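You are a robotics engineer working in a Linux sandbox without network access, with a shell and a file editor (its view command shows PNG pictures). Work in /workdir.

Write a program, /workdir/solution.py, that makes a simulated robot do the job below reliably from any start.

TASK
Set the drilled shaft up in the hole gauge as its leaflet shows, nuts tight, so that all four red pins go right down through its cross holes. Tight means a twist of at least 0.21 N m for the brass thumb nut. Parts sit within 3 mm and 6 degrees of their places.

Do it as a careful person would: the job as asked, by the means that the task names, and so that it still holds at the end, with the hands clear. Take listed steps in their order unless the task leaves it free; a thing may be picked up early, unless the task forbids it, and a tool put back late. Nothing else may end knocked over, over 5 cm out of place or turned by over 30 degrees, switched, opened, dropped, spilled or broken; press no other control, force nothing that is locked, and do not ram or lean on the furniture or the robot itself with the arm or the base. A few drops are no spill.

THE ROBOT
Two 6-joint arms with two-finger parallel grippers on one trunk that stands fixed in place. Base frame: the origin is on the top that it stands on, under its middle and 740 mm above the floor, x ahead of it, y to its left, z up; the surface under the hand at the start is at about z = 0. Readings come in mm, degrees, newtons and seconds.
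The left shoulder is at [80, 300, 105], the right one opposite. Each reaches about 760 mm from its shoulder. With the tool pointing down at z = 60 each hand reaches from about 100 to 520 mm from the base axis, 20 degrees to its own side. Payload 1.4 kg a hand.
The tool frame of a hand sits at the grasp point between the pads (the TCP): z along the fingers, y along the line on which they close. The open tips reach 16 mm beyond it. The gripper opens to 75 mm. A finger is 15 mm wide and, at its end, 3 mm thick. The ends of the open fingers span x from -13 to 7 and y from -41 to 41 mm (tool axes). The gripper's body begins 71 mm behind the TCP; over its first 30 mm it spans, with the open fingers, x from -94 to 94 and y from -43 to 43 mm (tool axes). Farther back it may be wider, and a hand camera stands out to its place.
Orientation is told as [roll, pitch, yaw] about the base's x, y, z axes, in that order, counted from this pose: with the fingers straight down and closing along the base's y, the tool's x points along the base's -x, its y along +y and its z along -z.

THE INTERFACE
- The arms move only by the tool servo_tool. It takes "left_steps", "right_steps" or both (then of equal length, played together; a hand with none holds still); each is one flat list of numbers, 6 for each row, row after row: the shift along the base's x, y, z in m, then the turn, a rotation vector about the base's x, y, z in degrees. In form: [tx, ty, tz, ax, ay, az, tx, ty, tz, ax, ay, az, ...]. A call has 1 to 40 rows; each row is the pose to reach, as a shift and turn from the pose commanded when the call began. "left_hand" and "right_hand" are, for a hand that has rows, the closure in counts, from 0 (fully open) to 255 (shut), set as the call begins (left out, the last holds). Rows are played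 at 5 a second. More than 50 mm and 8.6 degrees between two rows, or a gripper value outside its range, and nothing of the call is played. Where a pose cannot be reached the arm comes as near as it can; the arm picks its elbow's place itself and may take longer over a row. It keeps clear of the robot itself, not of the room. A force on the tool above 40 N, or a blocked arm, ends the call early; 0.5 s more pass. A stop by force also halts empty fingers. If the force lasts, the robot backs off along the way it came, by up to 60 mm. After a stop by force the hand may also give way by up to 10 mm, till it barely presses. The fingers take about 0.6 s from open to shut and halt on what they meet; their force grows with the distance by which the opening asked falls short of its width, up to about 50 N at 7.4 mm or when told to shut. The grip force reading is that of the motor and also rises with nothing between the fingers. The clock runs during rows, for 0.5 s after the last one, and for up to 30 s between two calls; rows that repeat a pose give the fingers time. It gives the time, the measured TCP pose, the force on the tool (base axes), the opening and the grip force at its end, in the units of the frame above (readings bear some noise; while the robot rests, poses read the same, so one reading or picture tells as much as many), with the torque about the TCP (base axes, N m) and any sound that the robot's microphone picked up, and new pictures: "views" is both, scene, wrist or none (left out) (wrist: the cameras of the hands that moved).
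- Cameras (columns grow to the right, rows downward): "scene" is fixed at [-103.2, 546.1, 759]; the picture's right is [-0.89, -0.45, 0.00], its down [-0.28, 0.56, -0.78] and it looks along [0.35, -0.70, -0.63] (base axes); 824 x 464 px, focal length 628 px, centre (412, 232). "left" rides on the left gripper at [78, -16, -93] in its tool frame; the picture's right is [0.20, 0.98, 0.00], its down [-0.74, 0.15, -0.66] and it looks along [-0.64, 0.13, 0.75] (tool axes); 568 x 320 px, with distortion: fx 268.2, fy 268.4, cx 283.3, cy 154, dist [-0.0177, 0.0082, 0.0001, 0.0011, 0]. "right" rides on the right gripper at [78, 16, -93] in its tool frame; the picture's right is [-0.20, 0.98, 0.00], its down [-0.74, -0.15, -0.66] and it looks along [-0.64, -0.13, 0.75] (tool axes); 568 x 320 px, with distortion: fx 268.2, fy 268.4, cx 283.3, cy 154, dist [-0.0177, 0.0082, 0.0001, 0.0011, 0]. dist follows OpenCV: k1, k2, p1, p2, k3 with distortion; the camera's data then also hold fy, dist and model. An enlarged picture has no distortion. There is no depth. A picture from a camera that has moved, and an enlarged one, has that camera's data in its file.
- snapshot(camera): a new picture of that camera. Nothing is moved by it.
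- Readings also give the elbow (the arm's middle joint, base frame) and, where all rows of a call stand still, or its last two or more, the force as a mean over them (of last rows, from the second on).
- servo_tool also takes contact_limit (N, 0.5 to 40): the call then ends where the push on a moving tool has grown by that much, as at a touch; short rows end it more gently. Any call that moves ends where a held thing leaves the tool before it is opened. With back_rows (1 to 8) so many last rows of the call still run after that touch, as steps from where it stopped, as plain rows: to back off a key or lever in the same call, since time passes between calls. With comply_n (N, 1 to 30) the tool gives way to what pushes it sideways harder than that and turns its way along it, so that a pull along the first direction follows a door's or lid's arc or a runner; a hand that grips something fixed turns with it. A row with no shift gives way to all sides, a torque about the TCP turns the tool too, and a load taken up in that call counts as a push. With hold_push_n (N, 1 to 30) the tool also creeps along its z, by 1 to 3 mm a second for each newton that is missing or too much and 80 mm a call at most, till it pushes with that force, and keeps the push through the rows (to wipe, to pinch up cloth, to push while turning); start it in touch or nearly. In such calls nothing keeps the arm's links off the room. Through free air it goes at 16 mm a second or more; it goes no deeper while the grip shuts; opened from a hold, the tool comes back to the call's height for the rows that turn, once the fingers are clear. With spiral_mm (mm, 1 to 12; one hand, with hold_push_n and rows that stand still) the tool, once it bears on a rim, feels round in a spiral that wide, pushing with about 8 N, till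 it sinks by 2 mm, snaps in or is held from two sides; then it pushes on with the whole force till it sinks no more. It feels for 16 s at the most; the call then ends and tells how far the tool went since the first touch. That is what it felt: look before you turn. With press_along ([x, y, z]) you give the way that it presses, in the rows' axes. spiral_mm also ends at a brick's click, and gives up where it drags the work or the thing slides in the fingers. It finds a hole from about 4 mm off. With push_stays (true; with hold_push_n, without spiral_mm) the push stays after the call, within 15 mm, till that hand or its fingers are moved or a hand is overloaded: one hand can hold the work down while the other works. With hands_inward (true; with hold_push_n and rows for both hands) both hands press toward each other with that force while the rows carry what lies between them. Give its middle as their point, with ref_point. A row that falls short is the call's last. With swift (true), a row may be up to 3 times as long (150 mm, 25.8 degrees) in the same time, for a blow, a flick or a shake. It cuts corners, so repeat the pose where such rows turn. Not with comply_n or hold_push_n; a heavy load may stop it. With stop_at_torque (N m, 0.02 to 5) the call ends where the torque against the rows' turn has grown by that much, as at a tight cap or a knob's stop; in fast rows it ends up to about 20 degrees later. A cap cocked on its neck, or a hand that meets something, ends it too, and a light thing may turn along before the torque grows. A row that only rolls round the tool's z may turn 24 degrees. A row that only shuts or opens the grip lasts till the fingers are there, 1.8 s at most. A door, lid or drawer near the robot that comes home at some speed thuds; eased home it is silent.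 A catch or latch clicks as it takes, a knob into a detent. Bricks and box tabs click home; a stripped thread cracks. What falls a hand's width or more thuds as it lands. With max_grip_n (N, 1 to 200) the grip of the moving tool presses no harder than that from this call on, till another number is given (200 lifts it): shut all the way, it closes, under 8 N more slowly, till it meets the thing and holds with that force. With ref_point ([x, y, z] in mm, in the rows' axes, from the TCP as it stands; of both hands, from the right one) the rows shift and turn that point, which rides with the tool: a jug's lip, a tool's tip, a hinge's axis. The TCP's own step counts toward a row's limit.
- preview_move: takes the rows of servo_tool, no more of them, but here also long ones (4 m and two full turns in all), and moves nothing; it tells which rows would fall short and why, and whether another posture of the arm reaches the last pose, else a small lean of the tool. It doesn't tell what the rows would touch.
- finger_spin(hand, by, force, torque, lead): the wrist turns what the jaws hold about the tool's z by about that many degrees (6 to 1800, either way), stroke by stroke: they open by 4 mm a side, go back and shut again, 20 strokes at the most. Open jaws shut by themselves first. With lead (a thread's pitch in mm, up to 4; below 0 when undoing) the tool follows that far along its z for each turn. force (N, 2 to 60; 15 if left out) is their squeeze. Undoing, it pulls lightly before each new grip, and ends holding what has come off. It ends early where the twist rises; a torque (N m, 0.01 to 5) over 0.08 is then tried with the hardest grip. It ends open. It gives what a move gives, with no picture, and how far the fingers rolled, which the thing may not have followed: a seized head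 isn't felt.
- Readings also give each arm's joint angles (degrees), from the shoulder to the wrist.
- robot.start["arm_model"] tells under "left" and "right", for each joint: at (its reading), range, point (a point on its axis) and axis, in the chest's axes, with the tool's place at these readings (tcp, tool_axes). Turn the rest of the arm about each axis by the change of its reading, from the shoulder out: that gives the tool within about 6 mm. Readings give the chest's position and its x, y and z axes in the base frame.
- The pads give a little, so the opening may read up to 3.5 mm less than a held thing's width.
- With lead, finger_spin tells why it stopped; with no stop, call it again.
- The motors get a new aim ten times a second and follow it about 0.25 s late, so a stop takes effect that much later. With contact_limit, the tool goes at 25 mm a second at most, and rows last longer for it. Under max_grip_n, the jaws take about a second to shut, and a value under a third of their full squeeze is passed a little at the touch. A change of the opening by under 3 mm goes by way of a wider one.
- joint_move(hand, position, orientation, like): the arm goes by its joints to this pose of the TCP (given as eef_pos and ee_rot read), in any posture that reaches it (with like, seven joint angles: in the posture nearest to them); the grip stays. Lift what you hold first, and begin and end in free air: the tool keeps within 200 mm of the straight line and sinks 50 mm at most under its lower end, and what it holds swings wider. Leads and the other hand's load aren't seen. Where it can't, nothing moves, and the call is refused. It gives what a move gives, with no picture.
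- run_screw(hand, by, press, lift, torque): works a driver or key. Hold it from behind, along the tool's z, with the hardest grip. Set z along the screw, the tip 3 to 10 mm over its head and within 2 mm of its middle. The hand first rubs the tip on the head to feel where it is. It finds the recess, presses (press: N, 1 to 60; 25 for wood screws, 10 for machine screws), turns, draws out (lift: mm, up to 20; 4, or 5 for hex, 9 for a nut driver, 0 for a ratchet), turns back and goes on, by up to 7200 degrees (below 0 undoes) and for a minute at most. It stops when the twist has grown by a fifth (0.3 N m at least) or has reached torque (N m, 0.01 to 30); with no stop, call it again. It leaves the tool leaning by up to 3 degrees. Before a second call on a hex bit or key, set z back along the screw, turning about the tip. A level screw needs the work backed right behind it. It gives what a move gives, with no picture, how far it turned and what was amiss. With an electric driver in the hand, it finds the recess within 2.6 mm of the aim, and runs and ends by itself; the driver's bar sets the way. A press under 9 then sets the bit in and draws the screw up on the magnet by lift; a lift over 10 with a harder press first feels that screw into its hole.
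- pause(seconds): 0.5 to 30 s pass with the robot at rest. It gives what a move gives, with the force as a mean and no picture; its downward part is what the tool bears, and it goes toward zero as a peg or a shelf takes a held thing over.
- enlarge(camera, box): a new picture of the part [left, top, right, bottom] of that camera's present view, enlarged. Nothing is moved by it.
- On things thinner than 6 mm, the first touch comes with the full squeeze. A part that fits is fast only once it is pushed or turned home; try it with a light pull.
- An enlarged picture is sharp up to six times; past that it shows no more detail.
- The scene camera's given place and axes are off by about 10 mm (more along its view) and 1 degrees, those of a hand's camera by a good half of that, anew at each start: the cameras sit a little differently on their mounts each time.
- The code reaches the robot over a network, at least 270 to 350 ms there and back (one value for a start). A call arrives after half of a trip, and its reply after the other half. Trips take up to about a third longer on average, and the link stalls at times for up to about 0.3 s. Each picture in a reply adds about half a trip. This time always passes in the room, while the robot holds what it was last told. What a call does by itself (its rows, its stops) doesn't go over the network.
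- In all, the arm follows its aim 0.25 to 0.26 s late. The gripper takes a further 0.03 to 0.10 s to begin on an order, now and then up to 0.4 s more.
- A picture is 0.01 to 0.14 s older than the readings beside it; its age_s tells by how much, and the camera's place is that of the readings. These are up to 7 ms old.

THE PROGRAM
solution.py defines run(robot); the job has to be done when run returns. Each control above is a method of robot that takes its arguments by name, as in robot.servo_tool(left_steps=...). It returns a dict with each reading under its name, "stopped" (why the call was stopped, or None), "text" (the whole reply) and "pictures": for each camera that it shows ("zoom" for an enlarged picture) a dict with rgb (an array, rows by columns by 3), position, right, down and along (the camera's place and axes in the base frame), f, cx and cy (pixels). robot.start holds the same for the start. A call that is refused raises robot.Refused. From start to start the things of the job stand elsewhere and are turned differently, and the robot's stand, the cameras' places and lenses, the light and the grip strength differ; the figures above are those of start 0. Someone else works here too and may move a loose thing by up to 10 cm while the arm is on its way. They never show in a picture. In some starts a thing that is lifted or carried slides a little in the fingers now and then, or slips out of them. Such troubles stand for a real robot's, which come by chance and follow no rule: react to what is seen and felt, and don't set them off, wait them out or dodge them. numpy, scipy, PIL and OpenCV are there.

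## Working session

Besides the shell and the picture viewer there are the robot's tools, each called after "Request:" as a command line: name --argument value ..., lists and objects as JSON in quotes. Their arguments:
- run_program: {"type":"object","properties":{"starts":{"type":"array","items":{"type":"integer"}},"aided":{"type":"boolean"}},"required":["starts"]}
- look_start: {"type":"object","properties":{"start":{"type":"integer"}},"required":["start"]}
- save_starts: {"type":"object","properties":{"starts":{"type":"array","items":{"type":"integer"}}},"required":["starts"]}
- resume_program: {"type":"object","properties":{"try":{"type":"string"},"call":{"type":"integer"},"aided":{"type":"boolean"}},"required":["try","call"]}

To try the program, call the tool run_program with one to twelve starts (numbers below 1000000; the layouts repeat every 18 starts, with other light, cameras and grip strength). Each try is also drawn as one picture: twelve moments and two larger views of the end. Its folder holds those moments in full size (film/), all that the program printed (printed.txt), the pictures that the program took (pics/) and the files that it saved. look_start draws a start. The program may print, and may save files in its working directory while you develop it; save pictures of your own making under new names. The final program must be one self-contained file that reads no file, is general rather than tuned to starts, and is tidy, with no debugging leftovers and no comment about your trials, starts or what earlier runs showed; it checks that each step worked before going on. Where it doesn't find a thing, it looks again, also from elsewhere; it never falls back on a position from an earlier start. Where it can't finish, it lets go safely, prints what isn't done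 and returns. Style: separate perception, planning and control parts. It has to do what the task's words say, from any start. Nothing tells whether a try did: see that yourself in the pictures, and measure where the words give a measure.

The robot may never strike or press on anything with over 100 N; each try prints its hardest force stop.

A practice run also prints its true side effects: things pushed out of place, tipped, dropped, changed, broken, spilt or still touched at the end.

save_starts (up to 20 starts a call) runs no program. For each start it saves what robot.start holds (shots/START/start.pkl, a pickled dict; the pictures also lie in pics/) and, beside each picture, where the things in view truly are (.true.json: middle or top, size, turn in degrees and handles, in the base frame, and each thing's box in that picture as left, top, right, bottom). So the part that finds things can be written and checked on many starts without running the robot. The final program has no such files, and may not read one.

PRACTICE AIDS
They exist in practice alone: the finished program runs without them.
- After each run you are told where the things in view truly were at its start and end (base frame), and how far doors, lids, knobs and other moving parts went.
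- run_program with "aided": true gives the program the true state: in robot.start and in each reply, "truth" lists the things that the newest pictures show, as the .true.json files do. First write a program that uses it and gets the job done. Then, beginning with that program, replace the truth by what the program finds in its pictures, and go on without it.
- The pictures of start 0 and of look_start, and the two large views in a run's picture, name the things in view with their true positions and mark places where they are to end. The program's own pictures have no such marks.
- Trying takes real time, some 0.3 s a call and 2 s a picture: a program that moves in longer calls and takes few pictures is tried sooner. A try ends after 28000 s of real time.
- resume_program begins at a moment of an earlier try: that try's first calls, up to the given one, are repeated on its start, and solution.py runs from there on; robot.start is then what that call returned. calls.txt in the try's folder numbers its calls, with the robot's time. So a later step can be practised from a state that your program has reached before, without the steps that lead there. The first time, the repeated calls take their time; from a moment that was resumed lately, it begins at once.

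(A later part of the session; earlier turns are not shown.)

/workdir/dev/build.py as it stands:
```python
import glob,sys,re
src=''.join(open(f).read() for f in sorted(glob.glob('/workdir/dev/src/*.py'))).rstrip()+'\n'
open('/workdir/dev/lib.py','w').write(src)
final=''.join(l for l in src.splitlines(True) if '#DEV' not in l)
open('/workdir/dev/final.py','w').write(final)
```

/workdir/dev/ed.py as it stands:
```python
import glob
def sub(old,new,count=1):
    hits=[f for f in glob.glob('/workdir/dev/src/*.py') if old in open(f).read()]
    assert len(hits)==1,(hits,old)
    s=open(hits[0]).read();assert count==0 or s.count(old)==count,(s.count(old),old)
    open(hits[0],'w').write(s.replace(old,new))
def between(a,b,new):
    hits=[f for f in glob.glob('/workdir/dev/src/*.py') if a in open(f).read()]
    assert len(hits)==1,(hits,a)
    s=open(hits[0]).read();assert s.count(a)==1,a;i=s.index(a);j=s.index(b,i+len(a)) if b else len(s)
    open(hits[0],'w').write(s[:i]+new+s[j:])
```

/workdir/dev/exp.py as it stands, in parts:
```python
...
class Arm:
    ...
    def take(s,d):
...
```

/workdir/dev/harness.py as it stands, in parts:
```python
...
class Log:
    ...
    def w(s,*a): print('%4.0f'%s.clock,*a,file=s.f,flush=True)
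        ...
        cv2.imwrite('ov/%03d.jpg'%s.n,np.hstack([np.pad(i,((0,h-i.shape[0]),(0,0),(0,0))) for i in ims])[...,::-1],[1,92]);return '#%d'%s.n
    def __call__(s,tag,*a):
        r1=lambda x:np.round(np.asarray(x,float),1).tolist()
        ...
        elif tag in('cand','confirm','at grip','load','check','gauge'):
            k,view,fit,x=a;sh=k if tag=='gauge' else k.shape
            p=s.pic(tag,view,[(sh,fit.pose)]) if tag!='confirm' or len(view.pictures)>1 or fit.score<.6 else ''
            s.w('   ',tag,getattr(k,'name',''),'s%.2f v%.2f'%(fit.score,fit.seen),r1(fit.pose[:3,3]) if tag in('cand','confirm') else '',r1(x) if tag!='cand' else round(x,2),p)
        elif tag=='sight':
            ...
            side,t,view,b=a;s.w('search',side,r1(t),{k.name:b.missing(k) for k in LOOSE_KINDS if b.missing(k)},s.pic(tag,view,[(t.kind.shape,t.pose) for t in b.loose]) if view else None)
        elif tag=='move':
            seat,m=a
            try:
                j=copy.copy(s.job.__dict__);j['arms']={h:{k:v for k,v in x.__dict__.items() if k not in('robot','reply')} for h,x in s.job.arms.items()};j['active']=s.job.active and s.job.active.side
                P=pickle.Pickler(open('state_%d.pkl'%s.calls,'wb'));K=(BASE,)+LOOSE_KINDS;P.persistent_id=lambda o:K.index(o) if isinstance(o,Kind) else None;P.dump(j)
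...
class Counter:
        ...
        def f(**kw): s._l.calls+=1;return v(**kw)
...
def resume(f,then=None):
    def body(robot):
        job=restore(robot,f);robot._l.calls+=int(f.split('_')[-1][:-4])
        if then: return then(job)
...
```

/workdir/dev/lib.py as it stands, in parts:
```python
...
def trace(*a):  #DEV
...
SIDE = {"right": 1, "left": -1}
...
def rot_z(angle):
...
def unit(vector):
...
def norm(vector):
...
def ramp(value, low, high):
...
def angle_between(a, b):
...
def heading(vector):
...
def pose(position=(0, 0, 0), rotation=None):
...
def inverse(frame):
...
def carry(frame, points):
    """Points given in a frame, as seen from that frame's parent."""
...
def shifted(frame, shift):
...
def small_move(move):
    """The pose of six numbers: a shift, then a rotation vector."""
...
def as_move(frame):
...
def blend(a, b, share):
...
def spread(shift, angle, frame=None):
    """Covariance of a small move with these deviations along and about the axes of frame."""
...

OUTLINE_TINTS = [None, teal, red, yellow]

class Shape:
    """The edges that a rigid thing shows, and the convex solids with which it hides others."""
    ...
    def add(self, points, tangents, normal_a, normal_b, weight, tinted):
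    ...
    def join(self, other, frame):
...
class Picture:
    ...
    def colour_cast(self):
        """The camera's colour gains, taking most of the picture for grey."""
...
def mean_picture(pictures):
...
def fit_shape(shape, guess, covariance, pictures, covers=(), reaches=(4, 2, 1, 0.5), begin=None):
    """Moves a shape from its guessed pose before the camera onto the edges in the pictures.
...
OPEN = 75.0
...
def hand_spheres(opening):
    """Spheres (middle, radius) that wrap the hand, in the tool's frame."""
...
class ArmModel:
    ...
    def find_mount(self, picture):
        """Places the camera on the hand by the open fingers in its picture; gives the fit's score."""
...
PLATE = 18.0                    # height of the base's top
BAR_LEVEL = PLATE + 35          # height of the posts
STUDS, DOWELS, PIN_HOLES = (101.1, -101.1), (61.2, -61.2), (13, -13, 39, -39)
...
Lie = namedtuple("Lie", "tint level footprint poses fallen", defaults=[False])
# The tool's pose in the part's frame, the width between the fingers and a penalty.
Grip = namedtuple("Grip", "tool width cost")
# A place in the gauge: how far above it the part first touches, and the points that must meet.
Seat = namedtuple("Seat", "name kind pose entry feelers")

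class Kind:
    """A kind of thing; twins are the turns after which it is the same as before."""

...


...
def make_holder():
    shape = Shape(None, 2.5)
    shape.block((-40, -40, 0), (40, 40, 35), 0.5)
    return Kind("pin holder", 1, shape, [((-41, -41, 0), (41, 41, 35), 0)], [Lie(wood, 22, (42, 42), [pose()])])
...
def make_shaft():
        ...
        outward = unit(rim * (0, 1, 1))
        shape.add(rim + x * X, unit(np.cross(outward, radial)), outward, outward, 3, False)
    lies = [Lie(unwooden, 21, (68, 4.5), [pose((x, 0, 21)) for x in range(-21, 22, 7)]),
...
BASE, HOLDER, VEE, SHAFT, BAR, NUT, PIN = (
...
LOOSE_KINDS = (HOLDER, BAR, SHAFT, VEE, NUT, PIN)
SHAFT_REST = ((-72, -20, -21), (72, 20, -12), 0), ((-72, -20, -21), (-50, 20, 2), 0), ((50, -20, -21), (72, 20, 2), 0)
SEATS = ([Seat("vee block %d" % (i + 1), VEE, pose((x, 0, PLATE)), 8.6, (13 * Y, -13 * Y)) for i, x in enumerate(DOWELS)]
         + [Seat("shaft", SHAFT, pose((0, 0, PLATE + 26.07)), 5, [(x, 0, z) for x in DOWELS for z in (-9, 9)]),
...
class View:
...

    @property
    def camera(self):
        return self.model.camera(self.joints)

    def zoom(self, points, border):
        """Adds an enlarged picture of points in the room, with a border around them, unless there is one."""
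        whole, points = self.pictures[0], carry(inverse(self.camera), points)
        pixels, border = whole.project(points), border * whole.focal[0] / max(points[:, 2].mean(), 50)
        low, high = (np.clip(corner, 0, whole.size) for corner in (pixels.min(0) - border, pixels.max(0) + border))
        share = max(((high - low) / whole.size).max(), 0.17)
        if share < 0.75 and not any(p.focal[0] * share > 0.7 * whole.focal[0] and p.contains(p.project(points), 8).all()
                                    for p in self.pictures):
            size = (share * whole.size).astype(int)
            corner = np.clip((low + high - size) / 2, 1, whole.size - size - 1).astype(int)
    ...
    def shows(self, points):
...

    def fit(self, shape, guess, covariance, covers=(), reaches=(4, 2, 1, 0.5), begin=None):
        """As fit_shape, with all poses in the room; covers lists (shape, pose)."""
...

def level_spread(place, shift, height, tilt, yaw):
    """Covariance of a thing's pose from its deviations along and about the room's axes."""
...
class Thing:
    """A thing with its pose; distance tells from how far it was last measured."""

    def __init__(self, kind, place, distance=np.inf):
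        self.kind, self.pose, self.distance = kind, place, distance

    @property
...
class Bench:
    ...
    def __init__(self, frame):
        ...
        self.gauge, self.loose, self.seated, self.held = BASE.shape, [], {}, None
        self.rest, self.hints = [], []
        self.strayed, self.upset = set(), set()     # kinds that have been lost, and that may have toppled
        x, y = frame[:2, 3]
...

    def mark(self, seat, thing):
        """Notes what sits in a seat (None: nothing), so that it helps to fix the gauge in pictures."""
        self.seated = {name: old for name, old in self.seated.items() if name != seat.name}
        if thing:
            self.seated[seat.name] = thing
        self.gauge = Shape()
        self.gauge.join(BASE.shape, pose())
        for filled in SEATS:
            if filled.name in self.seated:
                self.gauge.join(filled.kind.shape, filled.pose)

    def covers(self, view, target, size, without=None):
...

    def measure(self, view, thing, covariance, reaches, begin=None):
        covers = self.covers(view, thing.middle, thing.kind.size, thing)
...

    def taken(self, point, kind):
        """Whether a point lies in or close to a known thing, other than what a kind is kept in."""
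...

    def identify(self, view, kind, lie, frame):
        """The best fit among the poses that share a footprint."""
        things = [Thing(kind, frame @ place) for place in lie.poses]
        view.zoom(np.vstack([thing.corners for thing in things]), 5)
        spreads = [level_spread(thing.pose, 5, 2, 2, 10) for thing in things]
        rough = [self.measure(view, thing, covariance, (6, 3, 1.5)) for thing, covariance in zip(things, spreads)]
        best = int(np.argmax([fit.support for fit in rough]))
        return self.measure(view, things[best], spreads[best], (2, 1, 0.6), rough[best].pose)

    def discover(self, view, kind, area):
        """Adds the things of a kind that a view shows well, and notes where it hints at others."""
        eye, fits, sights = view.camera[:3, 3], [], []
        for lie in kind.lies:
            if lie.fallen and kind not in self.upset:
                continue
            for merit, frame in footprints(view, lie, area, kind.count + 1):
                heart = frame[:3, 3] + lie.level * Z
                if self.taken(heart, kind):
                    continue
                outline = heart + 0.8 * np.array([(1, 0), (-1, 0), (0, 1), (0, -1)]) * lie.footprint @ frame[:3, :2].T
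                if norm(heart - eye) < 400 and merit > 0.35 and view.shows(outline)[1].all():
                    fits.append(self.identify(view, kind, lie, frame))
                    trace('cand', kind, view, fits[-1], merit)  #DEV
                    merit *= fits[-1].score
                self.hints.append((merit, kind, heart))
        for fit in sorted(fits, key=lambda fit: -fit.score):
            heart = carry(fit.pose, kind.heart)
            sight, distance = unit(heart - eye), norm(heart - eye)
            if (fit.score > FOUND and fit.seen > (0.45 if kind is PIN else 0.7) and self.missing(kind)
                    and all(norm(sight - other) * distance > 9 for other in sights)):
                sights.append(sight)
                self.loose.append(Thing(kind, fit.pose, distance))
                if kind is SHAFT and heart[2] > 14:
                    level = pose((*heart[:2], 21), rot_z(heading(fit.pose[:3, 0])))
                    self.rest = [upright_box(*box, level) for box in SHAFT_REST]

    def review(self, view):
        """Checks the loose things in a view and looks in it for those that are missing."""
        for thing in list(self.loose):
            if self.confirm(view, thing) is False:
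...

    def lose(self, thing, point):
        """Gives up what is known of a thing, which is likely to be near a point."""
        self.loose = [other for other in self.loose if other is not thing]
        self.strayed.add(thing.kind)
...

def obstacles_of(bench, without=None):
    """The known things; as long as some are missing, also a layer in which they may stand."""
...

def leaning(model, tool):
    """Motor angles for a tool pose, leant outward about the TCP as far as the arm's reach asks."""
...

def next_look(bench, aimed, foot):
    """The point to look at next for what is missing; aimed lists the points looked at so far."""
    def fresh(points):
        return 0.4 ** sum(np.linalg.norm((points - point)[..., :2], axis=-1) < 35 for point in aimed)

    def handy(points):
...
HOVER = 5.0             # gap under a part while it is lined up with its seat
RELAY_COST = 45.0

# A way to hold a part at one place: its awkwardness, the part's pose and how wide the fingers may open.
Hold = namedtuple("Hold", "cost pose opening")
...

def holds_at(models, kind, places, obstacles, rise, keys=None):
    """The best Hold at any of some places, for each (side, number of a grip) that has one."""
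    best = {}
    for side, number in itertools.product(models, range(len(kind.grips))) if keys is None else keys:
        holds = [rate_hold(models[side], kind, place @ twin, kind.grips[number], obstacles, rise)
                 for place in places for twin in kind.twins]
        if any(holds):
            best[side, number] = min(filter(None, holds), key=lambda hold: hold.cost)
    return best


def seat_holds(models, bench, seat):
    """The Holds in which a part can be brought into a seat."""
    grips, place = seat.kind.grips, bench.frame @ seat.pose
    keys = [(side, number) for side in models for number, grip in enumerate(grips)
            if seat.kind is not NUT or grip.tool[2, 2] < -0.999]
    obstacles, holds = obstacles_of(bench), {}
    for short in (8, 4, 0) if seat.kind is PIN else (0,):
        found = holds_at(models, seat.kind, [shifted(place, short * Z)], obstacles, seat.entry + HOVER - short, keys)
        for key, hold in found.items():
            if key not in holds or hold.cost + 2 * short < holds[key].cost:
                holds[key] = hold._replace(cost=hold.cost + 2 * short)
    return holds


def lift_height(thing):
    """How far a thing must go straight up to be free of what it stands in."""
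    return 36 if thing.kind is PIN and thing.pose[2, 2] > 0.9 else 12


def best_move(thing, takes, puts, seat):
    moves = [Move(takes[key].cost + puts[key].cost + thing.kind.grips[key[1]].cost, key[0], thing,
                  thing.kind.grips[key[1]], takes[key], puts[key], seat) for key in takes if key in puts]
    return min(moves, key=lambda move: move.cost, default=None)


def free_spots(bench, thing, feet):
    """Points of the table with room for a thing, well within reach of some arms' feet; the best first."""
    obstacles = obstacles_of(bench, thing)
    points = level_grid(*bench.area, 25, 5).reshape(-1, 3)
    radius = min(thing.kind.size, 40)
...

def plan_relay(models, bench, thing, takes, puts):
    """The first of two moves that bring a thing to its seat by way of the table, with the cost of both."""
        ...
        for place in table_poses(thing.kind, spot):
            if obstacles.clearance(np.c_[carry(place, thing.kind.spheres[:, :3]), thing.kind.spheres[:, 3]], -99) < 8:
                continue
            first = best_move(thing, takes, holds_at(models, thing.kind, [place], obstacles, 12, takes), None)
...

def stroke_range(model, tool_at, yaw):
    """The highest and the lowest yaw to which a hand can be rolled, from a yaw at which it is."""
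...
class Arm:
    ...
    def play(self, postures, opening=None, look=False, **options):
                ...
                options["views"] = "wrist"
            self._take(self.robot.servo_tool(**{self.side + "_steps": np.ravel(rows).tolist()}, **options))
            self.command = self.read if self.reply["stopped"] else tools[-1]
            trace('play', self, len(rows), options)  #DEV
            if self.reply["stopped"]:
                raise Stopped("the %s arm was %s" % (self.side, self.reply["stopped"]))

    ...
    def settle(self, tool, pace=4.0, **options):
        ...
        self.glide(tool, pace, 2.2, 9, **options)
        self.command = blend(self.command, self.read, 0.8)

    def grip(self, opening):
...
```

View /workdir/pics/a.png

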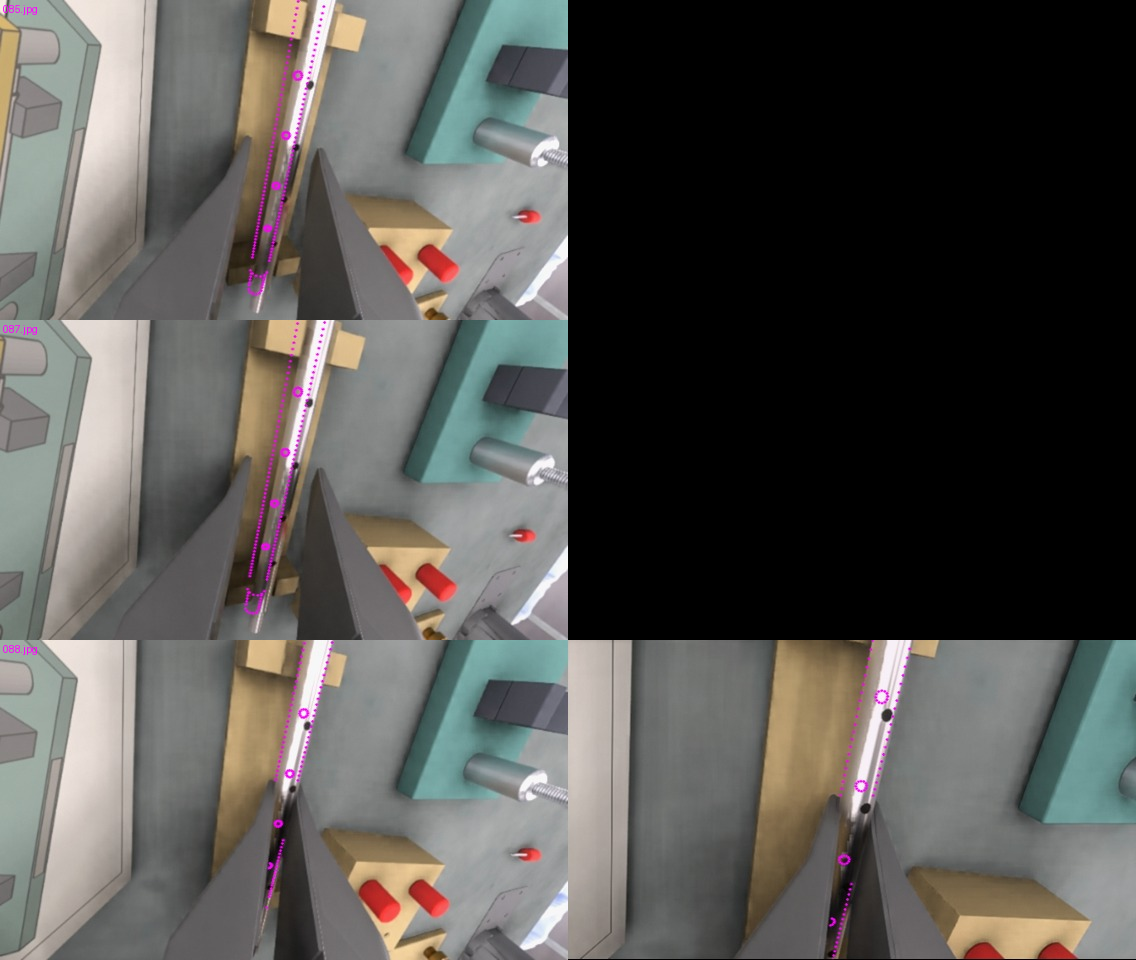

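```bash
cd /workdir/dev; cat t_plan.py truth.py dbg.py mont.py; df -h /workdir | tail -1; du -sh ../runs; ls ../runs/012_start4/pics | head -4; ls ../runs/012_start4/pics | wc -l
```

```text
from t_det import *
from e2 import BY
def world(s):
    b=Bench(pose((*BY[s],0),rot_z(-90)));rng=np.random.default_rng(s)
    for t in truth.things(s):
        k=NM.get(t['name']);c=np.array(t['centre'])
        if k is None: continue
        if k is PIN:
            P=pose(c,rot_z(rng.uniform(0,360))@rot_y(90))@pose(5*Z) if t['tilt']>45 else pose(c+5*Z)
        elif k is SHAFT:
            P=pose(c,rot_z(t['yaw']));b.rest=[upright_box(*x,P) for x in SHAFT_REST]
        else: P=pose(c*(1,1,0),rot_z(t['yaw']))
        b.loose.append(Thing(k,P))
    if b.missing(HOLDER):
        up=[t.pose[:3,3] for t in b.loose if t.kind is PIN and t.pose[2,2]>.9]
        b.loose.append(Thing(HOLDER,pose(np.mean(up,0)*(1,1,0) if up else (300,BY[s][1]+200,0))))
    while b.missing(PIN): b.loose.append(Thing(PIN,pose((120+40*b.missing(PIN),BY[s][1]+250,7),rot_z(rng.uniform(0,360))@rot_y(90))))
    return b
if __name__=='__main__':
  for s in map(int,sys.argv[1:]):
    b=world(s);M={h:ArmModel(h) for h in SIDE if h=='right' or BY[s][1]>-200};t0=time.time();out=[]
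    for seat in SEATS:
        for k in range(3):
            m=plan_move(M,b,seat,[t for t in b.loose if t.kind is seat.kind])
            if m is None: out.append(seat.name[:3]+' NONE');break
            tl=lambda h:angle_between((h.pose@m.grip.tool)[:3,2],-Z)
            out.append('%s%s %s c%.0f t%.0f>%.0f'%(seat.name[:1],'' if m.seat else '(relay %.0f,%.0f)'%tuple(m.put.pose[:2,3]),m.side[0],m.cost,tl(m.take),tl(m.put))+('+%.0f'%(m.put.pose[2,3]-seat.pose[2,3]) if m.seat and seat.kind is PIN else ''))
            m.thing.pose=m.put.pose
            if m.seat: m.thing.pose=b.frame@seat.pose;b.loose.remove(m.thing);b.mark(seat,m.thing);break
    print(s,'%.0fs'%(time.time()-t0),' | '.join(out),flush=True)
import json,glob
def things(s):
    T={}
    for c in ('scene','left','right'):
        j=json.load(open(f'/workdir/shots/{s}/pics/000_{c}.true.json'))
        for t in j['things']: T[(t['name'],tuple(t['centre']))]=t
    return [t for k,t in sorted(T.items())]
if __name__=='__main__':
  for s in range(18):
    print(s,' | '.join('%s %s y%.0f%s'%(t['name'].replace('check ','').replace('brass thumb ','').replace('single shaft ','').replace('drilled ','').replace(' block','').replace('gauge ',''),','.join('%.0f'%x for x in t['centre']),t['yaw'],' t%d'%t['tilt'] if t['tilt'] else '') for t in things(s) if any(w in t['name'] for w in('pin','vee','brass thumb','gauge bar','drilled','hole gauge base'))))
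from lib import *
import pickle,json,glob
np.set_printoptions(precision=2,suppress=True,linewidth=180)
def draw(pic,items,scale=2,covers=()):
    im=cv2.resize(pic.rgb.astype(np.uint8),None,fx=scale,fy=scale,interpolation=cv2.INTER_CUBIC)
    for it in items:
        sh,T=it[:2]; col=it[2] if len(it)>2 else (255,0,255)
        eye=inverse(T)[:3,3];e=sh.edges_from(eye);P=carry(T,e[:,:3]);f=~sh.hides(eye,e[:,:3],-.3)&(P[:,2]>10)
        for c,cp,m in covers:
            b=inverse(cp);f&=~c.hides(b[:3,3],carry(b,P),m)
        for u in (pic.project(P[f])+.5)*scale-.5:
            cv2.circle(im,(int(u[0]*16),int(u[1]*16)),12,col,-1,cv2.LINE_AA,4)
    return im
def show(ims,cols=2,name='a'):
    h=max(i.shape[0] for i in ims);w=max(i.shape[1] for i in ims)
    W=np.zeros((h*((len(ims)+cols-1)//cols),w*cols,3),np.uint8)
    for k,i in enumerate(ims): W[k//cols*h:k//cols*h+i.shape[0],k%cols*w:k%cols*w+i.shape[1]]=i
    cv2.imwrite(f'/workdir/pics/{name}.png',W[...,::-1])
def readpose(d,h): return pose(d[h+'_eef_pos'],Rotation.from_euler('xyz',d[h+'_ee_rot'],degrees=True).as_matrix()@DOWN)
def readq(d,h): return np.array(d[h+'_joint angles'])[[0,1,3,4,5,6]]
def bundle(build,par,free,obs,iters=4,reach=(2,1,.6,.5),psig=None,verbose=True):
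    """obs: list of dict(T,guess,cov,pics,covers,arg)"""
    par=dict(par);par0=dict(par)
    for it in range(iters):
        n=len(free);A=np.diag([1/(psig or {}).get(k,5.)**2 for k in free]);b=-A@np.array([par[k]-par0[k] for k in free]);sc=[];cache={}
        for o in obs:
            arg=o.get('arg')
            if arg not in cache: cache[arg]=(build(par,arg),[build({**par,k:par[k]+1e-4},arg) for k in free])
            sh,shs=cache[arg]
            f=fit_shape(sh,o['guess'],o['cov'],o['pics'],o.get('covers',()),reach,begin=o['T']);o['T']=f.pose;o['fit']=f;sc.append(f.score)
            m=EdgeMatches(sh,f.pose,o['pics'],o.get('covers',()),reach[-1]*(2 if it<iters-2 else 1))
            if m.count<6: continue
            now,J=m.linearise(f.pose);w=np.maximum(.4*m.spans,.8);r,bel=m.weigh(now,w);W=m.weights*bel/w**2
            eye=inverse(f.pose)[:3,3];e0=sh.edges_from(eye)
            D=[]
            for s2 in shs:
                e1=s2.edges_from(eye)
                D.append(np.sum(J[:,:3]*(e1-e0)[m.indices,:3],1)/1e-4 if len(e1)==len(e0) else np.zeros(len(J)))
            D=np.array(D).T;P=np.linalg.inv(o['cov'])
            H=J.T@(J*W[:,None])+P;g=J.T@(W*r)-P@as_move(inverse(o['guess'])@f.pose);B=D.T@(J*W[:,None])
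            A+=D.T@(D*W[:,None])-B@np.linalg.solve(H,B.T);b+=D.T@(W*r)-B@np.linalg.solve(H,g)
        d=np.linalg.solve(A,b)
        for k,x in zip(free,d): par[k]+=float(x)
    if verbose: print('score %.2f'%np.mean(sc),' '.join('%s=%.2f(%.2f)'%(k,par[k],s) for k,s in zip(free,np.sqrt(np.diag(np.linalg.inv(A))))))
    return par
import sys
from PIL import Image,ImageDraw
def mont(files,out,cols=2,scale=1):
    ims=[Image.open(f).convert('RGB') for f in files]
    ims=[i.resize((int(i.width*scale),int(i.height*scale)),Image.LANCZOS) if scale!=1 else i for i in ims]
    w=max(i.width for i in ims);h=max(i.height for i in ims)
    W=Image.new('RGB',(w*cols,h*((len(ims)+cols-1)//cols)))
    for k,i in enumerate(ims):
        W.paste(i,((k%cols)*w,(k//cols)*h)); ImageDraw.Draw(W).text(((k%cols)*w+3,(k//cols)*h+3),files[k].split('/')[-1],fill=(255,0,255))
    W.save(out)
if __name__=='__main__':
    mont(sys.argv[4:],'/workdir/pics/'+sys.argv[1]+'.png',int(sys.argv[2]),float(sys.argv[3]))
/dev/vda        252G  2.4G   79G   3% /
865M	../runs
256_zoom.json
256_zoom.png
259_right.json
259_right.png
330
```

```bash
cd /workdir/dev; cat > /tmp/ed1.py <<'E'
from ed import *
sub('''OUTLINE_TINTS = [None, teal, red, yellow]''','''def lit(colours):
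    return ramp(colours.mean(-1), 40, 120)


OUTLINE_TINTS = [None, teal, red, yellow, lit]''')
sub('''    shape = Shape(None, 2.5)
    half = [(5, 73.8)''','''    shape = Shape(lit, 2.5)
    half = [(5, 73.8)''')
sub('''unit(np.cross(outward, radial)), outward, outward, 3, False)''','''unit(np.cross(outward, radial)), outward, -outward - 0.1 * radial, 2, True)''')
sub('''# The tool's pose in the part's frame, the width between the fingers and a penalty.
Grip = namedtuple("Grip", "tool width cost")
''','')
sub('''class Kind:
''','''class Grip:
    """The tool's pose in the part's frame, the width between the fingers and a penalty."""

    def __init__(self, tool, width, cost):
        self.tool, self.width, self.cost = tool, width, cost


class Kind:
''')
between('SEATS = ([Seat(',None,'''STEPS = [[Seat("vee block %d" % (i + 1), VEE, pose((x, 0, PLATE)), 8.6, (13 * Y, -13 * Y)) for i, x in enumerate(DOWELS)],
         [Seat("shaft", SHAFT, pose((0, 0, PLATE + 26.07)), 5, [(x, 0, z) for x in DOWELS for z in (-7, 7)])],
         [Seat("bar", BAR, pose(BAR_LEVEL * Z), 24.2, [x * X for x in STUDS])],
         [Seat("thumb nut %d" % (i + 1), NUT, pose((x, 0, BAR_LEVEL + 12)), 12.2, (0 * Z, 16 * Z))
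          for i, x in enumerate(STUDS)],
         [Seat("pin %d" % (i + 1), PIN, pose((x, 0, BAR_LEVEL + 12)), 30, (-30 * Z, -10 * Z))
          for i, x in enumerate(PIN_HOLES)]]
SEATS = [seat for step in STEPS for seat in step]


def misfit(seat, place):
    """How far a part, at a pose in the gauge's frame, is beside its seat and how far above it."""
    misses = min((carry(place, seat.feelers) - carry(seat.pose @ twin, seat.feelers) for twin in seat.kind.twins),
                 key=lambda misses: misses.std(0).sum())
    return float(np.linalg.norm(misses[:, :2], axis=1).max()), float(misses[:, 2].max())
''')
between('    def fit(self, shape, guess, covariance, covers=()','def level_spread','''    def fit(self, shape, guess, covariance, covers=(), reaches=(4, 2, 1, 0.5), begins=()):
        """As fit_shape, with all poses in the room, from the best of some begins; covers lists (shape, pose)."""
        camera = self.camera
        back = inverse(camera)
        covers = [(self.fingers, inverse(self.model.mount), 1.0)] + [(c, back @ place, -0.4) for c, place in covers]
        guess, prior = back @ guess, np.linalg.inv(covariance)

        def merit(fit):
            move = as_move(inverse(guess) @ fit.pose)
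            return fit.support * (1 - 0.004 * move @ prior @ move)

        rough = [fit_shape(shape, guess, covariance, self.pictures, covers, reaches[:2], back @ begin) for begin in begins]
        begin = max(rough, key=merit).pose if rough else None
        fit = fit_shape(shape, guess, covariance, self.pictures, covers, reaches[bool(rough):], begin)
        fit.pose = camera @ fit.pose
        return fit


def scatter(place, covariance, count):
    """A pose, and others spread around it as its covariance suggests."""
    moves = np.random.default_rng(0).normal(0, 1.2, (count // 2, 6)) @ np.linalg.cholesky(covariance).T
    return [place] + [place @ small_move(sign * move) for move in moves for sign in (1, -1)]


''')
sub('''    """A thing with its pose; distance tells from how far it was last measured."""

    def __init__(self, kind, place, distance=np.inf):
        self.kind, self.pose, self.distance = kind, place, distance
''','''    """A thing with its pose, the height at which its middle rests and the distance it was measured from."""

    def __init__(self, kind, place):
        self.kind, self.pose, self.distance = kind, place, np.inf
        self.level = self.middle[2]
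''')
sub('''        self.rest, self.hints = [], []
''','''        self.rest, self.hints, self.looks = [], [], []
''')
sub('''    def mark(self, seat, thing):
        """Notes what sits in a seat (None: nothing), so that it helps to fix the gauge in pictures."""
        self.seated = {name: old for name, old in self.seated.items() if name != seat.name}
        if thing:
            self.seated[seat.name] = thing
''','''    @property
    def incomplete(self):
        return any(self.missing(kind) for kind in LOOSE_KINDS)

    def spares(self, kind):
        return [thing for thing in self.loose if thing.kind is kind]

    def mark(self, seat, filled):
        """Notes whether a seat is filled; what sits in it helps to fix the gauge in pictures."""
        self.seated.pop(seat.name, None)
        if filled:
            self.seated[seat.name] = Thing(seat.kind, self.frame @ seat.pose)
''')
sub('''        for filled in SEATS:
            if filled.name in self.seated:
                self.gauge.join(filled.kind.shape, filled.pose)
''','''        for other in SEATS:
            if other.name in self.seated:
                self.gauge.join(other.kind.shape, other.pose)
''')
between('    def measure(self, view, thing, covariance','    def taken(','''    def measure(self, view, thing, guess, covariance, reaches, begins=()):
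        covers = self.covers(view, thing.middle, thing.kind.size, thing)
        return view.fit(thing.kind.shape, guess, covariance, covers, reaches, begins)

    def confirm(self, view, thing):
        """Measures a loose thing anew; gives whether it is there, or None if the view cannot tell."""
        distance = norm(thing.middle - view.camera[:3, 3])
        if distance > 400 or not view.shows(thing.middle)[1]:
            return None
        guess = shifted(thing.pose, (thing.level - thing.middle[2]) * Z)
        covariance = level_spread(guess, 4, 1.5, 2, 3 if thing.kind.size > 50 else 8)
        if thing.kind is SHAFT:
            covariance[3, 3] = 12 ** 2
        begins = scatter(guess, covariance, 0 if distance > 250 else 40 if thing.kind is SHAFT else 10)
        fit = self.measure(view, thing, guess, covariance, (4, 2, 1.2, 0.7), begins)
        trace('confirm', thing.kind, view, fit, distance, guess)  #DEV
        if fit.seen > 0.3 and fit.score > FOUND - 0.1:
            if distance < thing.distance + 20:
                thing.pose, thing.distance = fit.pose, distance
            return True
        return False if fit.seen > 0.6 and fit.score < 0.4 else None

    def sight_gauge(self, view, frame):
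        """The gauge's pose as an arm sees it from one posture, where it is about at frame; or None."""
        covers = [(thing.kind.shape, thing.pose) for thing in self.loose + [self.held]
                  if thing and norm(thing.middle - frame[:3, 3]) < 200]
        covariance = spread(2.5, 0.8)
        fit = view.fit(self.gauge, frame, covariance, covers, (4, 2, 1, 0.6))
        if fit.score < 0.72:
            fit = view.fit(self.gauge, frame, covariance, covers, (4, 2, 1, 0.6), scatter(frame, 2 * covariance, 12))
        trace('gauge', self.gauge, view, fit, as_move(inverse(frame) @ fit.pose), frame)  #DEV
        return fit.pose if fit.score > 0.45 else None

    def sight_seat(self, view, frame, seat):
        """The pose, in the gauge's frame, of a part that stands in or on a seat; None if none is seen."""
        eye = carry(inverse(frame), view.camera[:3, 3])
        guess = frame @ seat.pose
        covariance = level_spread(guess, 1.0, seat.entry, 1.0 if seat.kind is BAR else 2.5, 2)
        if seat.kind is SHAFT:
            covariance = spread((1, 0.7, 2), (15, 1, 1))
        begins = [shifted(guess, height * Z) for height in np.arange(0, seat.entry + 2, 3)]
        begins += scatter(guess, covariance, 12 * (seat.kind is SHAFT))
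        view.zoom(np.vstack([carry(begin, np.clip(seat.kind.shape.corners, -45, 45)) for begin in begins]), 6)
        fit = view.fit(seat.kind.shape, guess, covariance, [(self.gauge, frame)], (3, 1.5, 0.8, 0.5), begins)
        trace('check', seat.kind, view, fit, np.array(misfit(seat, inverse(frame) @ fit.pose)), guess)  #DEV
        return inverse(frame) @ fit.pose if fit.score > 0.62 and fit.seen > 0.25 else None

    def sight_load(self, view, tool, load):
        """The pose in the hand of the held thing, which may have slid from where it was; or None."""
        kind, guess, pads = self.held.kind, tool @ load, inverse(load) @ pose(8 * Z)
        view.zoom(carry(guess, np.clip(kind.shape.corners, -45, 45)), 10)
        covariance = spread((1.5, 0.7, 1.5), (4 if kind is SHAFT else 1.5, 3, 1.5), pads)
        fit = view.fit(kind.shape, guess, covariance, (), (3, 1.5, 0.8, 0.5))
        if fit.score < 0.88:
            covariance = spread((5, 0.7, 5), (15 if kind is SHAFT else 1.5, 6 if kind.size > 50 else 15, 1.5), pads)
            slid = view.fit(kind.shape, guess, covariance, (), (3, 1.5, 0.8, 0.5), scatter(guess, covariance, 40))
            if slid.score > fit.score + 0.06 and slid.support > fit.support:
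                fit = slid
        trace('load', kind, view, fit, as_move(inverse(tool) @ fit.pose @ inverse(load)), guess)  #DEV
        return inverse(tool) @ fit.pose if fit.score > 0.5 else None

''')
sub("        eye = carry(inverse(frame), view.camera[:3, 3])\n","")
between('    def identify(self','    def review(','''    def identify(self, view, kind, lie, frame):
        """The best fit among the poses that share a footprint, and the thing in that pose."""
        things = [Thing(kind, frame @ place) for place in lie.poses]
        view.zoom(np.vstack([thing.corners for thing in things]), 5)
        spreads = [level_spread(thing.pose, 5, 1.5, 2, 3 if kind.size > 50 else 10) for thing in things]
        rough = [self.measure(view, thing, thing.pose, covariance, (6, 3, 1.5)) for thing, covariance in zip(things, spreads)]
        best = int(np.argmax([fit.support for fit in rough]))
        thing, begins = things[best], scatter(rough[best].pose, spreads[best] / 3, 16 * (kind is SHAFT))
        fit = self.measure(view, thing, thing.pose, spreads[best], (2, 1.5, 1, 0.6), begins)
        thing.pose, thing.distance = fit.pose, norm(thing.middle - view.camera[:3, 3])
        return fit, thing

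    def discover(self, view, kind, area):
        """Adds the things of a kind that a view shows well, and notes where it hints at others."""
        eye, found, sights = view.camera[:3, 3], [], []
        for lie in kind.lies:
            if lie.fallen and kind not in self.upset:
                continue
            for merit, frame in footprints(view, lie, area, kind.count + 1):
                heart = frame[:3, 3] + lie.level * Z
                if self.taken(heart, kind):
                    continue
                outline = heart + 0.8 * np.array([(1, 0), (-1, 0), (0, 1), (0, -1)]) * lie.footprint @ frame[:3, :2].T
                if norm(heart - eye) < 400 and merit > 0.35 and view.shows(outline)[1].all():
                    found.append(self.identify(view, kind, lie, frame))
                    trace('cand', kind, view, found[-1][0], merit, frame)  #DEV
                    merit *= found[-1][0].score
                self.hints.append((merit, kind, heart))
        for fit, thing in sorted(found, key=lambda pair: -pair[0].score):
            sight = unit(carry(fit.pose, kind.heart) - eye)
            if (fit.score > FOUND and fit.seen > (0.45 if kind is PIN else 0.7) and self.missing(kind)
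                    and all(norm(sight - other) * thing.distance > 9 for other in sights)):
                sights.append(sight)
                self.loose.append(thing)
                if kind is SHAFT and thing.level > 20:
                    level = pose((*thing.middle[:2], 21), rot_z(heading(fit.pose[:3, 0])))
                    self.rest = [upright_box(*box, level) for box in SHAFT_REST]

''')
sub('''        self.hints = []
''','''        self.hints, self.looks = [], []
''')
between('def obstacles_of(','def leaning(','''def obstacles_of(bench, without=None, extra=()):
    boxes = [box for thing in bench.things if thing is not without for box in thing.boxes]
    return Obstacles(room_boxes(bench.frame) + bench.rest + boxes + list(extra))


''')
sub('''def next_look(bench, aimed, foot):
    """The point to look at next for what is missing; aimed lists the points looked at so far."""
    def fresh(points):
        return 0.4 ** sum(np.linalg.norm((points - point)[..., :2], axis=-1) < 35 for point in aimed)
''','''def next_look(bench, foot):
    """The point to look at next for what is missing."""
    def fresh(points):
        return 0.4 ** sum(np.linalg.norm((points - point)[..., :2], axis=-1) < 35 for point, _ in bench.looks)
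''')
between('def holds_at(','def free_spots','''def holds_at(models, kind, places, obstacles, rise, keys=None):
    """The best Hold at any of some places, for each (side, grip) that has one."""
    best = {}
    for side, grip in itertools.product(models, kind.grips) if keys is None else keys:
        holds = [rate_hold(models[side], kind, place @ twin, grip, obstacles, rise) for place in places for twin in kind.twins]
        if any(holds):
            best[side, grip] = min(filter(None, holds), key=lambda hold: hold.cost)
    return best


def seat_holds(models, bench, seat):
    """The Holds in which a part can be brought into a seat; a pin may be let go of a little short."""
    obstacles = obstacles_of(bench, occupant(bench, seat))
    keys, holds = list(itertools.product(models, seat.kind.grips)), {}
    for short in (0, 4, 8) if seat.kind is PIN else (0,):
        found = holds_at(models, seat.kind, [shifted(bench.frame @ seat.pose, short * Z)], obstacles,
                         seat.entry + HOVER - short, keys)
        holds.update({key: hold._replace(cost=hold.cost + 3 * short) for key, hold in found.items()})
        keys = [key for key in keys if key not in holds]
    return holds


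def occupant(bench, seat):
    """The loose part that stands in or on a seat without being home; or None."""
    return next((thing for thing in bench.spares(seat.kind)
                 if misfit(seat, inverse(bench.frame) @ thing.pose)[0] < 8), None)


def lift_height(bench, thing):
    """How far a thing must go straight up to be free of what it stands in."""
    for seat in SEATS:
        if occupant(bench, seat) is thing:
            return max(seat.entry + HOVER - misfit(seat, inverse(bench.frame) @ thing.pose)[1], 6)
    return 36 if thing.kind is PIN and thing.pose[2, 2] > 0.9 else 12


def best_move(thing, takes, puts, seat):
    moves = [Move(takes[side, grip].cost + put.cost + grip.cost, side, thing, grip, takes[side, grip], put, seat)
             for (side, grip), put in puts.items() if (side, grip) in takes]
    return min(moves, key=lambda move: move.cost, default=None)


''')
between('def stroke_range(',None,'''def plan_move(models, bench, seats):
    """The best next move toward filling one of some like seats, the hardest part first; or None."""
    blocked = [seat for seat in seats if occupant(bench, seat)][:1]
    things = [occupant(bench, blocked[0])] if blocked else bench.spares(seats[0].kind)
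    puts = [(seat, seat_holds(models, bench, seat)) for seat in blocked or seats]
    any_put = {key: hold for _, holds in puts for key, hold in holds.items()}
    moves = []
    for thing in things:
        takes = holds_at(models, thing.kind, [thing.pose], obstacles_of(bench, thing), lift_height(bench, thing))
        options = list(filter(None, (best_move(thing, takes, holds, seat) for seat, holds in puts)))
        if takes and any_put and not any(move.cost < 130 for move in options):
            options += filter(None, [plan_relay(models, bench, thing, takes, any_put)])
        if options:
            moves.append(min(options, key=lambda move: move.cost))
    return max(moves, key=lambda move: move.cost, default=None)


def plan_put_aside(model, bench, grip, rotation):
    """A Hold that leaves the held thing on the table, upright as at a rotation; or None."""
    kind, obstacles = bench.held.kind, obstacles_of(bench)
    tips = carry(grip.tool, hand_spheres(grip.width)[:, :3])
    lowest = (np.vstack([kind.shape.corners, tips]) @ rotation[2]).min()
    for spot in free_spots(bench, bench.held, [model.foot]):
        places = [pose(spot - lowest * Z, rot_z(yaw) @ rotation) for yaw in range(0, 360, 30)]
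        holds = [rate_hold(model, kind, place, grip, obstacles, 12) for place in places if has_room(obstacles, kind, place)]
        if any(holds):
            return min(filter(None, holds), key=lambda hold: hold.cost)
    return None


def nut_tool(frame, seat, yaw, height):
    """The tool's pose that grips a nut from above on its stud."""
    return frame @ seat.pose @ pose(height * Z, rot_z(yaw)) @ NUT.grips[0].tool


def plan_strokes(models, bench, seat):
    """The side whose hand can roll farthest about a stud, and the yaws at which a stroke begins and ends."""
    obstacles, hand = obstacles_of(bench, occupant(bench, seat)), hand_spheres(NUT_OPENING)
    best = (None, 0, 0)
    for side, model in models.items():
        last = None
        for yaw in range(-360, 360, 5):
            postures = [model.joints(nut_tool(bench.frame, seat, yaw, height), MARGIN + 1) for height in (-2, 12)]
            if any(joints is None for joints in postures) or obstacles.clearance(model.spheres(postures[1], hand)) < 3:
                last = None
                continue
            last = yaw if last is None else last
            if yaw - last > best[1] - best[2]:
                best = (side, yaw, last)
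    return best
''')
sub('''            if obstacles.clearance(np.c_[carry(place, thing.kind.spheres[:, :3]), thing.kind.spheres[:, 3]], -99) < 8:
''','''            if not has_room(obstacles, thing.kind, place):
''')
sub('''def plan_relay(''','''def has_room(obstacles, kind, place):
    return obstacles.clearance(np.c_[carry(place, kind.spheres[:, :3]), kind.spheres[:, 3]], -99) > 8


def plan_relay(''')
sub('''RELAY_COST = 45.0
''','''RELAY_COST = 45.0
NUT_OPENING = 48.0
''')
# arm
sub('''            self._take(self.robot.servo_tool(**{self.side + "_steps": np.ravel(rows).tolist()}, **options))
''','''            try:
                self._take(self.robot.servo_tool(**{self.side + "_steps": np.ravel(rows).tolist()}, **options))
            except self.robot.Refused as refusal:
                raise Trouble("a move was refused: %s" % refusal) from refusal
''')
sub('''        self.command = blend(self.command, self.read, 0.8)
''','''        self.command = blend(self.command, self.read, 0.7)

    def stir(self, tool, radius):
        """Goes round a tool pose in a level spiral, out and in again, with shaking."""
        shares = np.linspace(0, 1, 24)
        postures = [self.reach(shifted(tool, rot_z(900 * share) @ X * radius * np.sin(np.pi * share))) for share in shares]
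        self.play(list(postures + np.outer(1.3 * (-1) ** np.arange(len(shares)), SLACK)))

    def back_off(self, **options):
        self.glide(self.model.tool(self.aim) @ pose(-STAND_OFF * Z), 6, 1.0, 1, **options)

    def rise(self, height, **options):
        self.glide(shifted(self.model.tool(self.aim), height * Z), 4, **options)
''')
E
python3 /tmp/ed1.py
cat > src/70_job.py <<'E'


# ======================================================================================
# Control: the job
# ======================================================================================

NUT_TORQUE = 0.55       # N m, as read with the joints' friction in it
THREAD_PITCH = 1.25
ON_STUD = 10.5          # a nut lower than this above its seat has slipped over the stud's end
HOME = (1.6, 2.2)       # how far beside and above its seat a part may seem and count as seated


class Job:
    """Finds the gauge and its parts, and fills the seats step by step."""

    def __init__(self, robot):
        self.arms = {side: Arm(robot, side) for side in SIDE}
        self.models = {}        # of the arms that have been calibrated
        self.active = None      # the arm that is not parked
        self.move = None        # the carry that was begun last
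        self.bench = None

    # ---- Getting about

    def obstacles(self):
        if self.bench is None:
            return Obstacles(ROBOT_BOXES + [UNKNOWN_LAYER])
        return obstacles_of(self.bench, None, [UNKNOWN_LAYER] * self.bench.incomplete)

    def travel(self, arm, joints, **options):
        """Takes an arm to a posture over all that is known, with the other arm out of the way."""
        if self.active not in (None, arm):
            self.park()
        self.active = arm
        carried = hand_spheres(round(max(arm.opening, options.get("opening", 0))))
        if arm.load is not None:
            spheres = self.bench.held.kind.spheres
            carried = np.vstack([carried, np.c_[carry(arm.load, spheres[:, :3]), spheres[:, 3]]])
        legs = route(arm.model, arm.aim, joints, self.obstacles(), carried)
        if legs is None:
            raise Trouble("the %s arm finds no free way" % arm.side)
        arm.follow(legs, 40 if arm.load is None else 25, **options)

    def park(self):
        if self.active:
            self.travel(self.active, PARK)
            self.active = None

    def nearest_arm(self, point):
        return min((self.arms[side] for side in self.models),
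                   key=lambda arm: norm(point - arm.model.foot) - 80 * (arm is self.active))

    def look_at(self, arm, target, distance, shunned=()):
        """A view of a point and its line of sight; None for both if the arm has no way to see it."""
        joints, sight = best_viewpoint(arm.model, target, distance, self.obstacles(), arm.aim, shunned)
        if joints is None:
            return None, None
        self.travel(arm, joints, opening=OPEN, look=True)
        return arm.view(), sight

    # ---- Getting to know the arms and the bench

    def prepare(self):
        for arm in self.arms.values():
            arm.follow([straight(arm.model, arm.tool, shifted(arm.tool, (-25, 0, 90)))])
            self.travel(arm, PARK, look=True)
            arm.cast = arm.cast * arm.view().pictures[0].colour_cast()
            self.active = None
        self.locate_gauge(self.arms["right"])
        for side in ("right", "left"):
            if side == "right" or norm(self.bench.frame[:3, 3] - self.arms[side].model.foot) < 520:
                self.calibrate(self.arms[side])

    def locate_gauge(self, arm):
        for x, y in [(x, y) for x in (260, 330, 200) for y in (-150, -350, 30, -500)]:
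            view, _ = self.look_at(arm, np.array([x, y, 0.0]), 300)
            fit = view and find_base(view, ((100, -650), (430, 250)))
            if fit:
                yaw = heading(fit.pose[:3, 0]) % 180 - 180
                self.bench = Bench(pose((*fit.pose[:2, 3], 0), rot_z(yaw)))
                return
        raise Trouble("the gauge's base was not found")

    def calibrate(self, arm):
        """Fits an arm's model to views of the base from unlike postures; the first arm also fixes the base."""
        model, frame, views = arm.model, self.bench.frame, []

        def refit():
            fits = [(view, sight_base(view, frame)) for view in views]
            sightings = [(view.joints, inverse(view.camera) @ fit.pose) for view, fit in fits if fit]
            return len(sightings), model.calibrate(frame, sightings, not self.models) if sightings else (frame, np.inf)

        for count in (4, 7, 8, 9):
            for joints in varied_viewpoints(model, frame[:3, 3] + 15 * Z, self.obstacles(), arm.aim, count):
                self.travel(arm, joints, opening=OPEN, look=True)
                views.append(arm.view())
            model.find_mount(mean_picture([view.pictures[0] for view in views]))
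            seen, (frame, error) = refit()
            trace('calibrated', model, frame, seen, error)  #DEV
            if seen >= 8 and error < 1.2:
                break
        if seen < 5 or error > 2:
            raise Trouble("the %s arm's pictures of the base do not agree" % arm.side)
        if not self.models:
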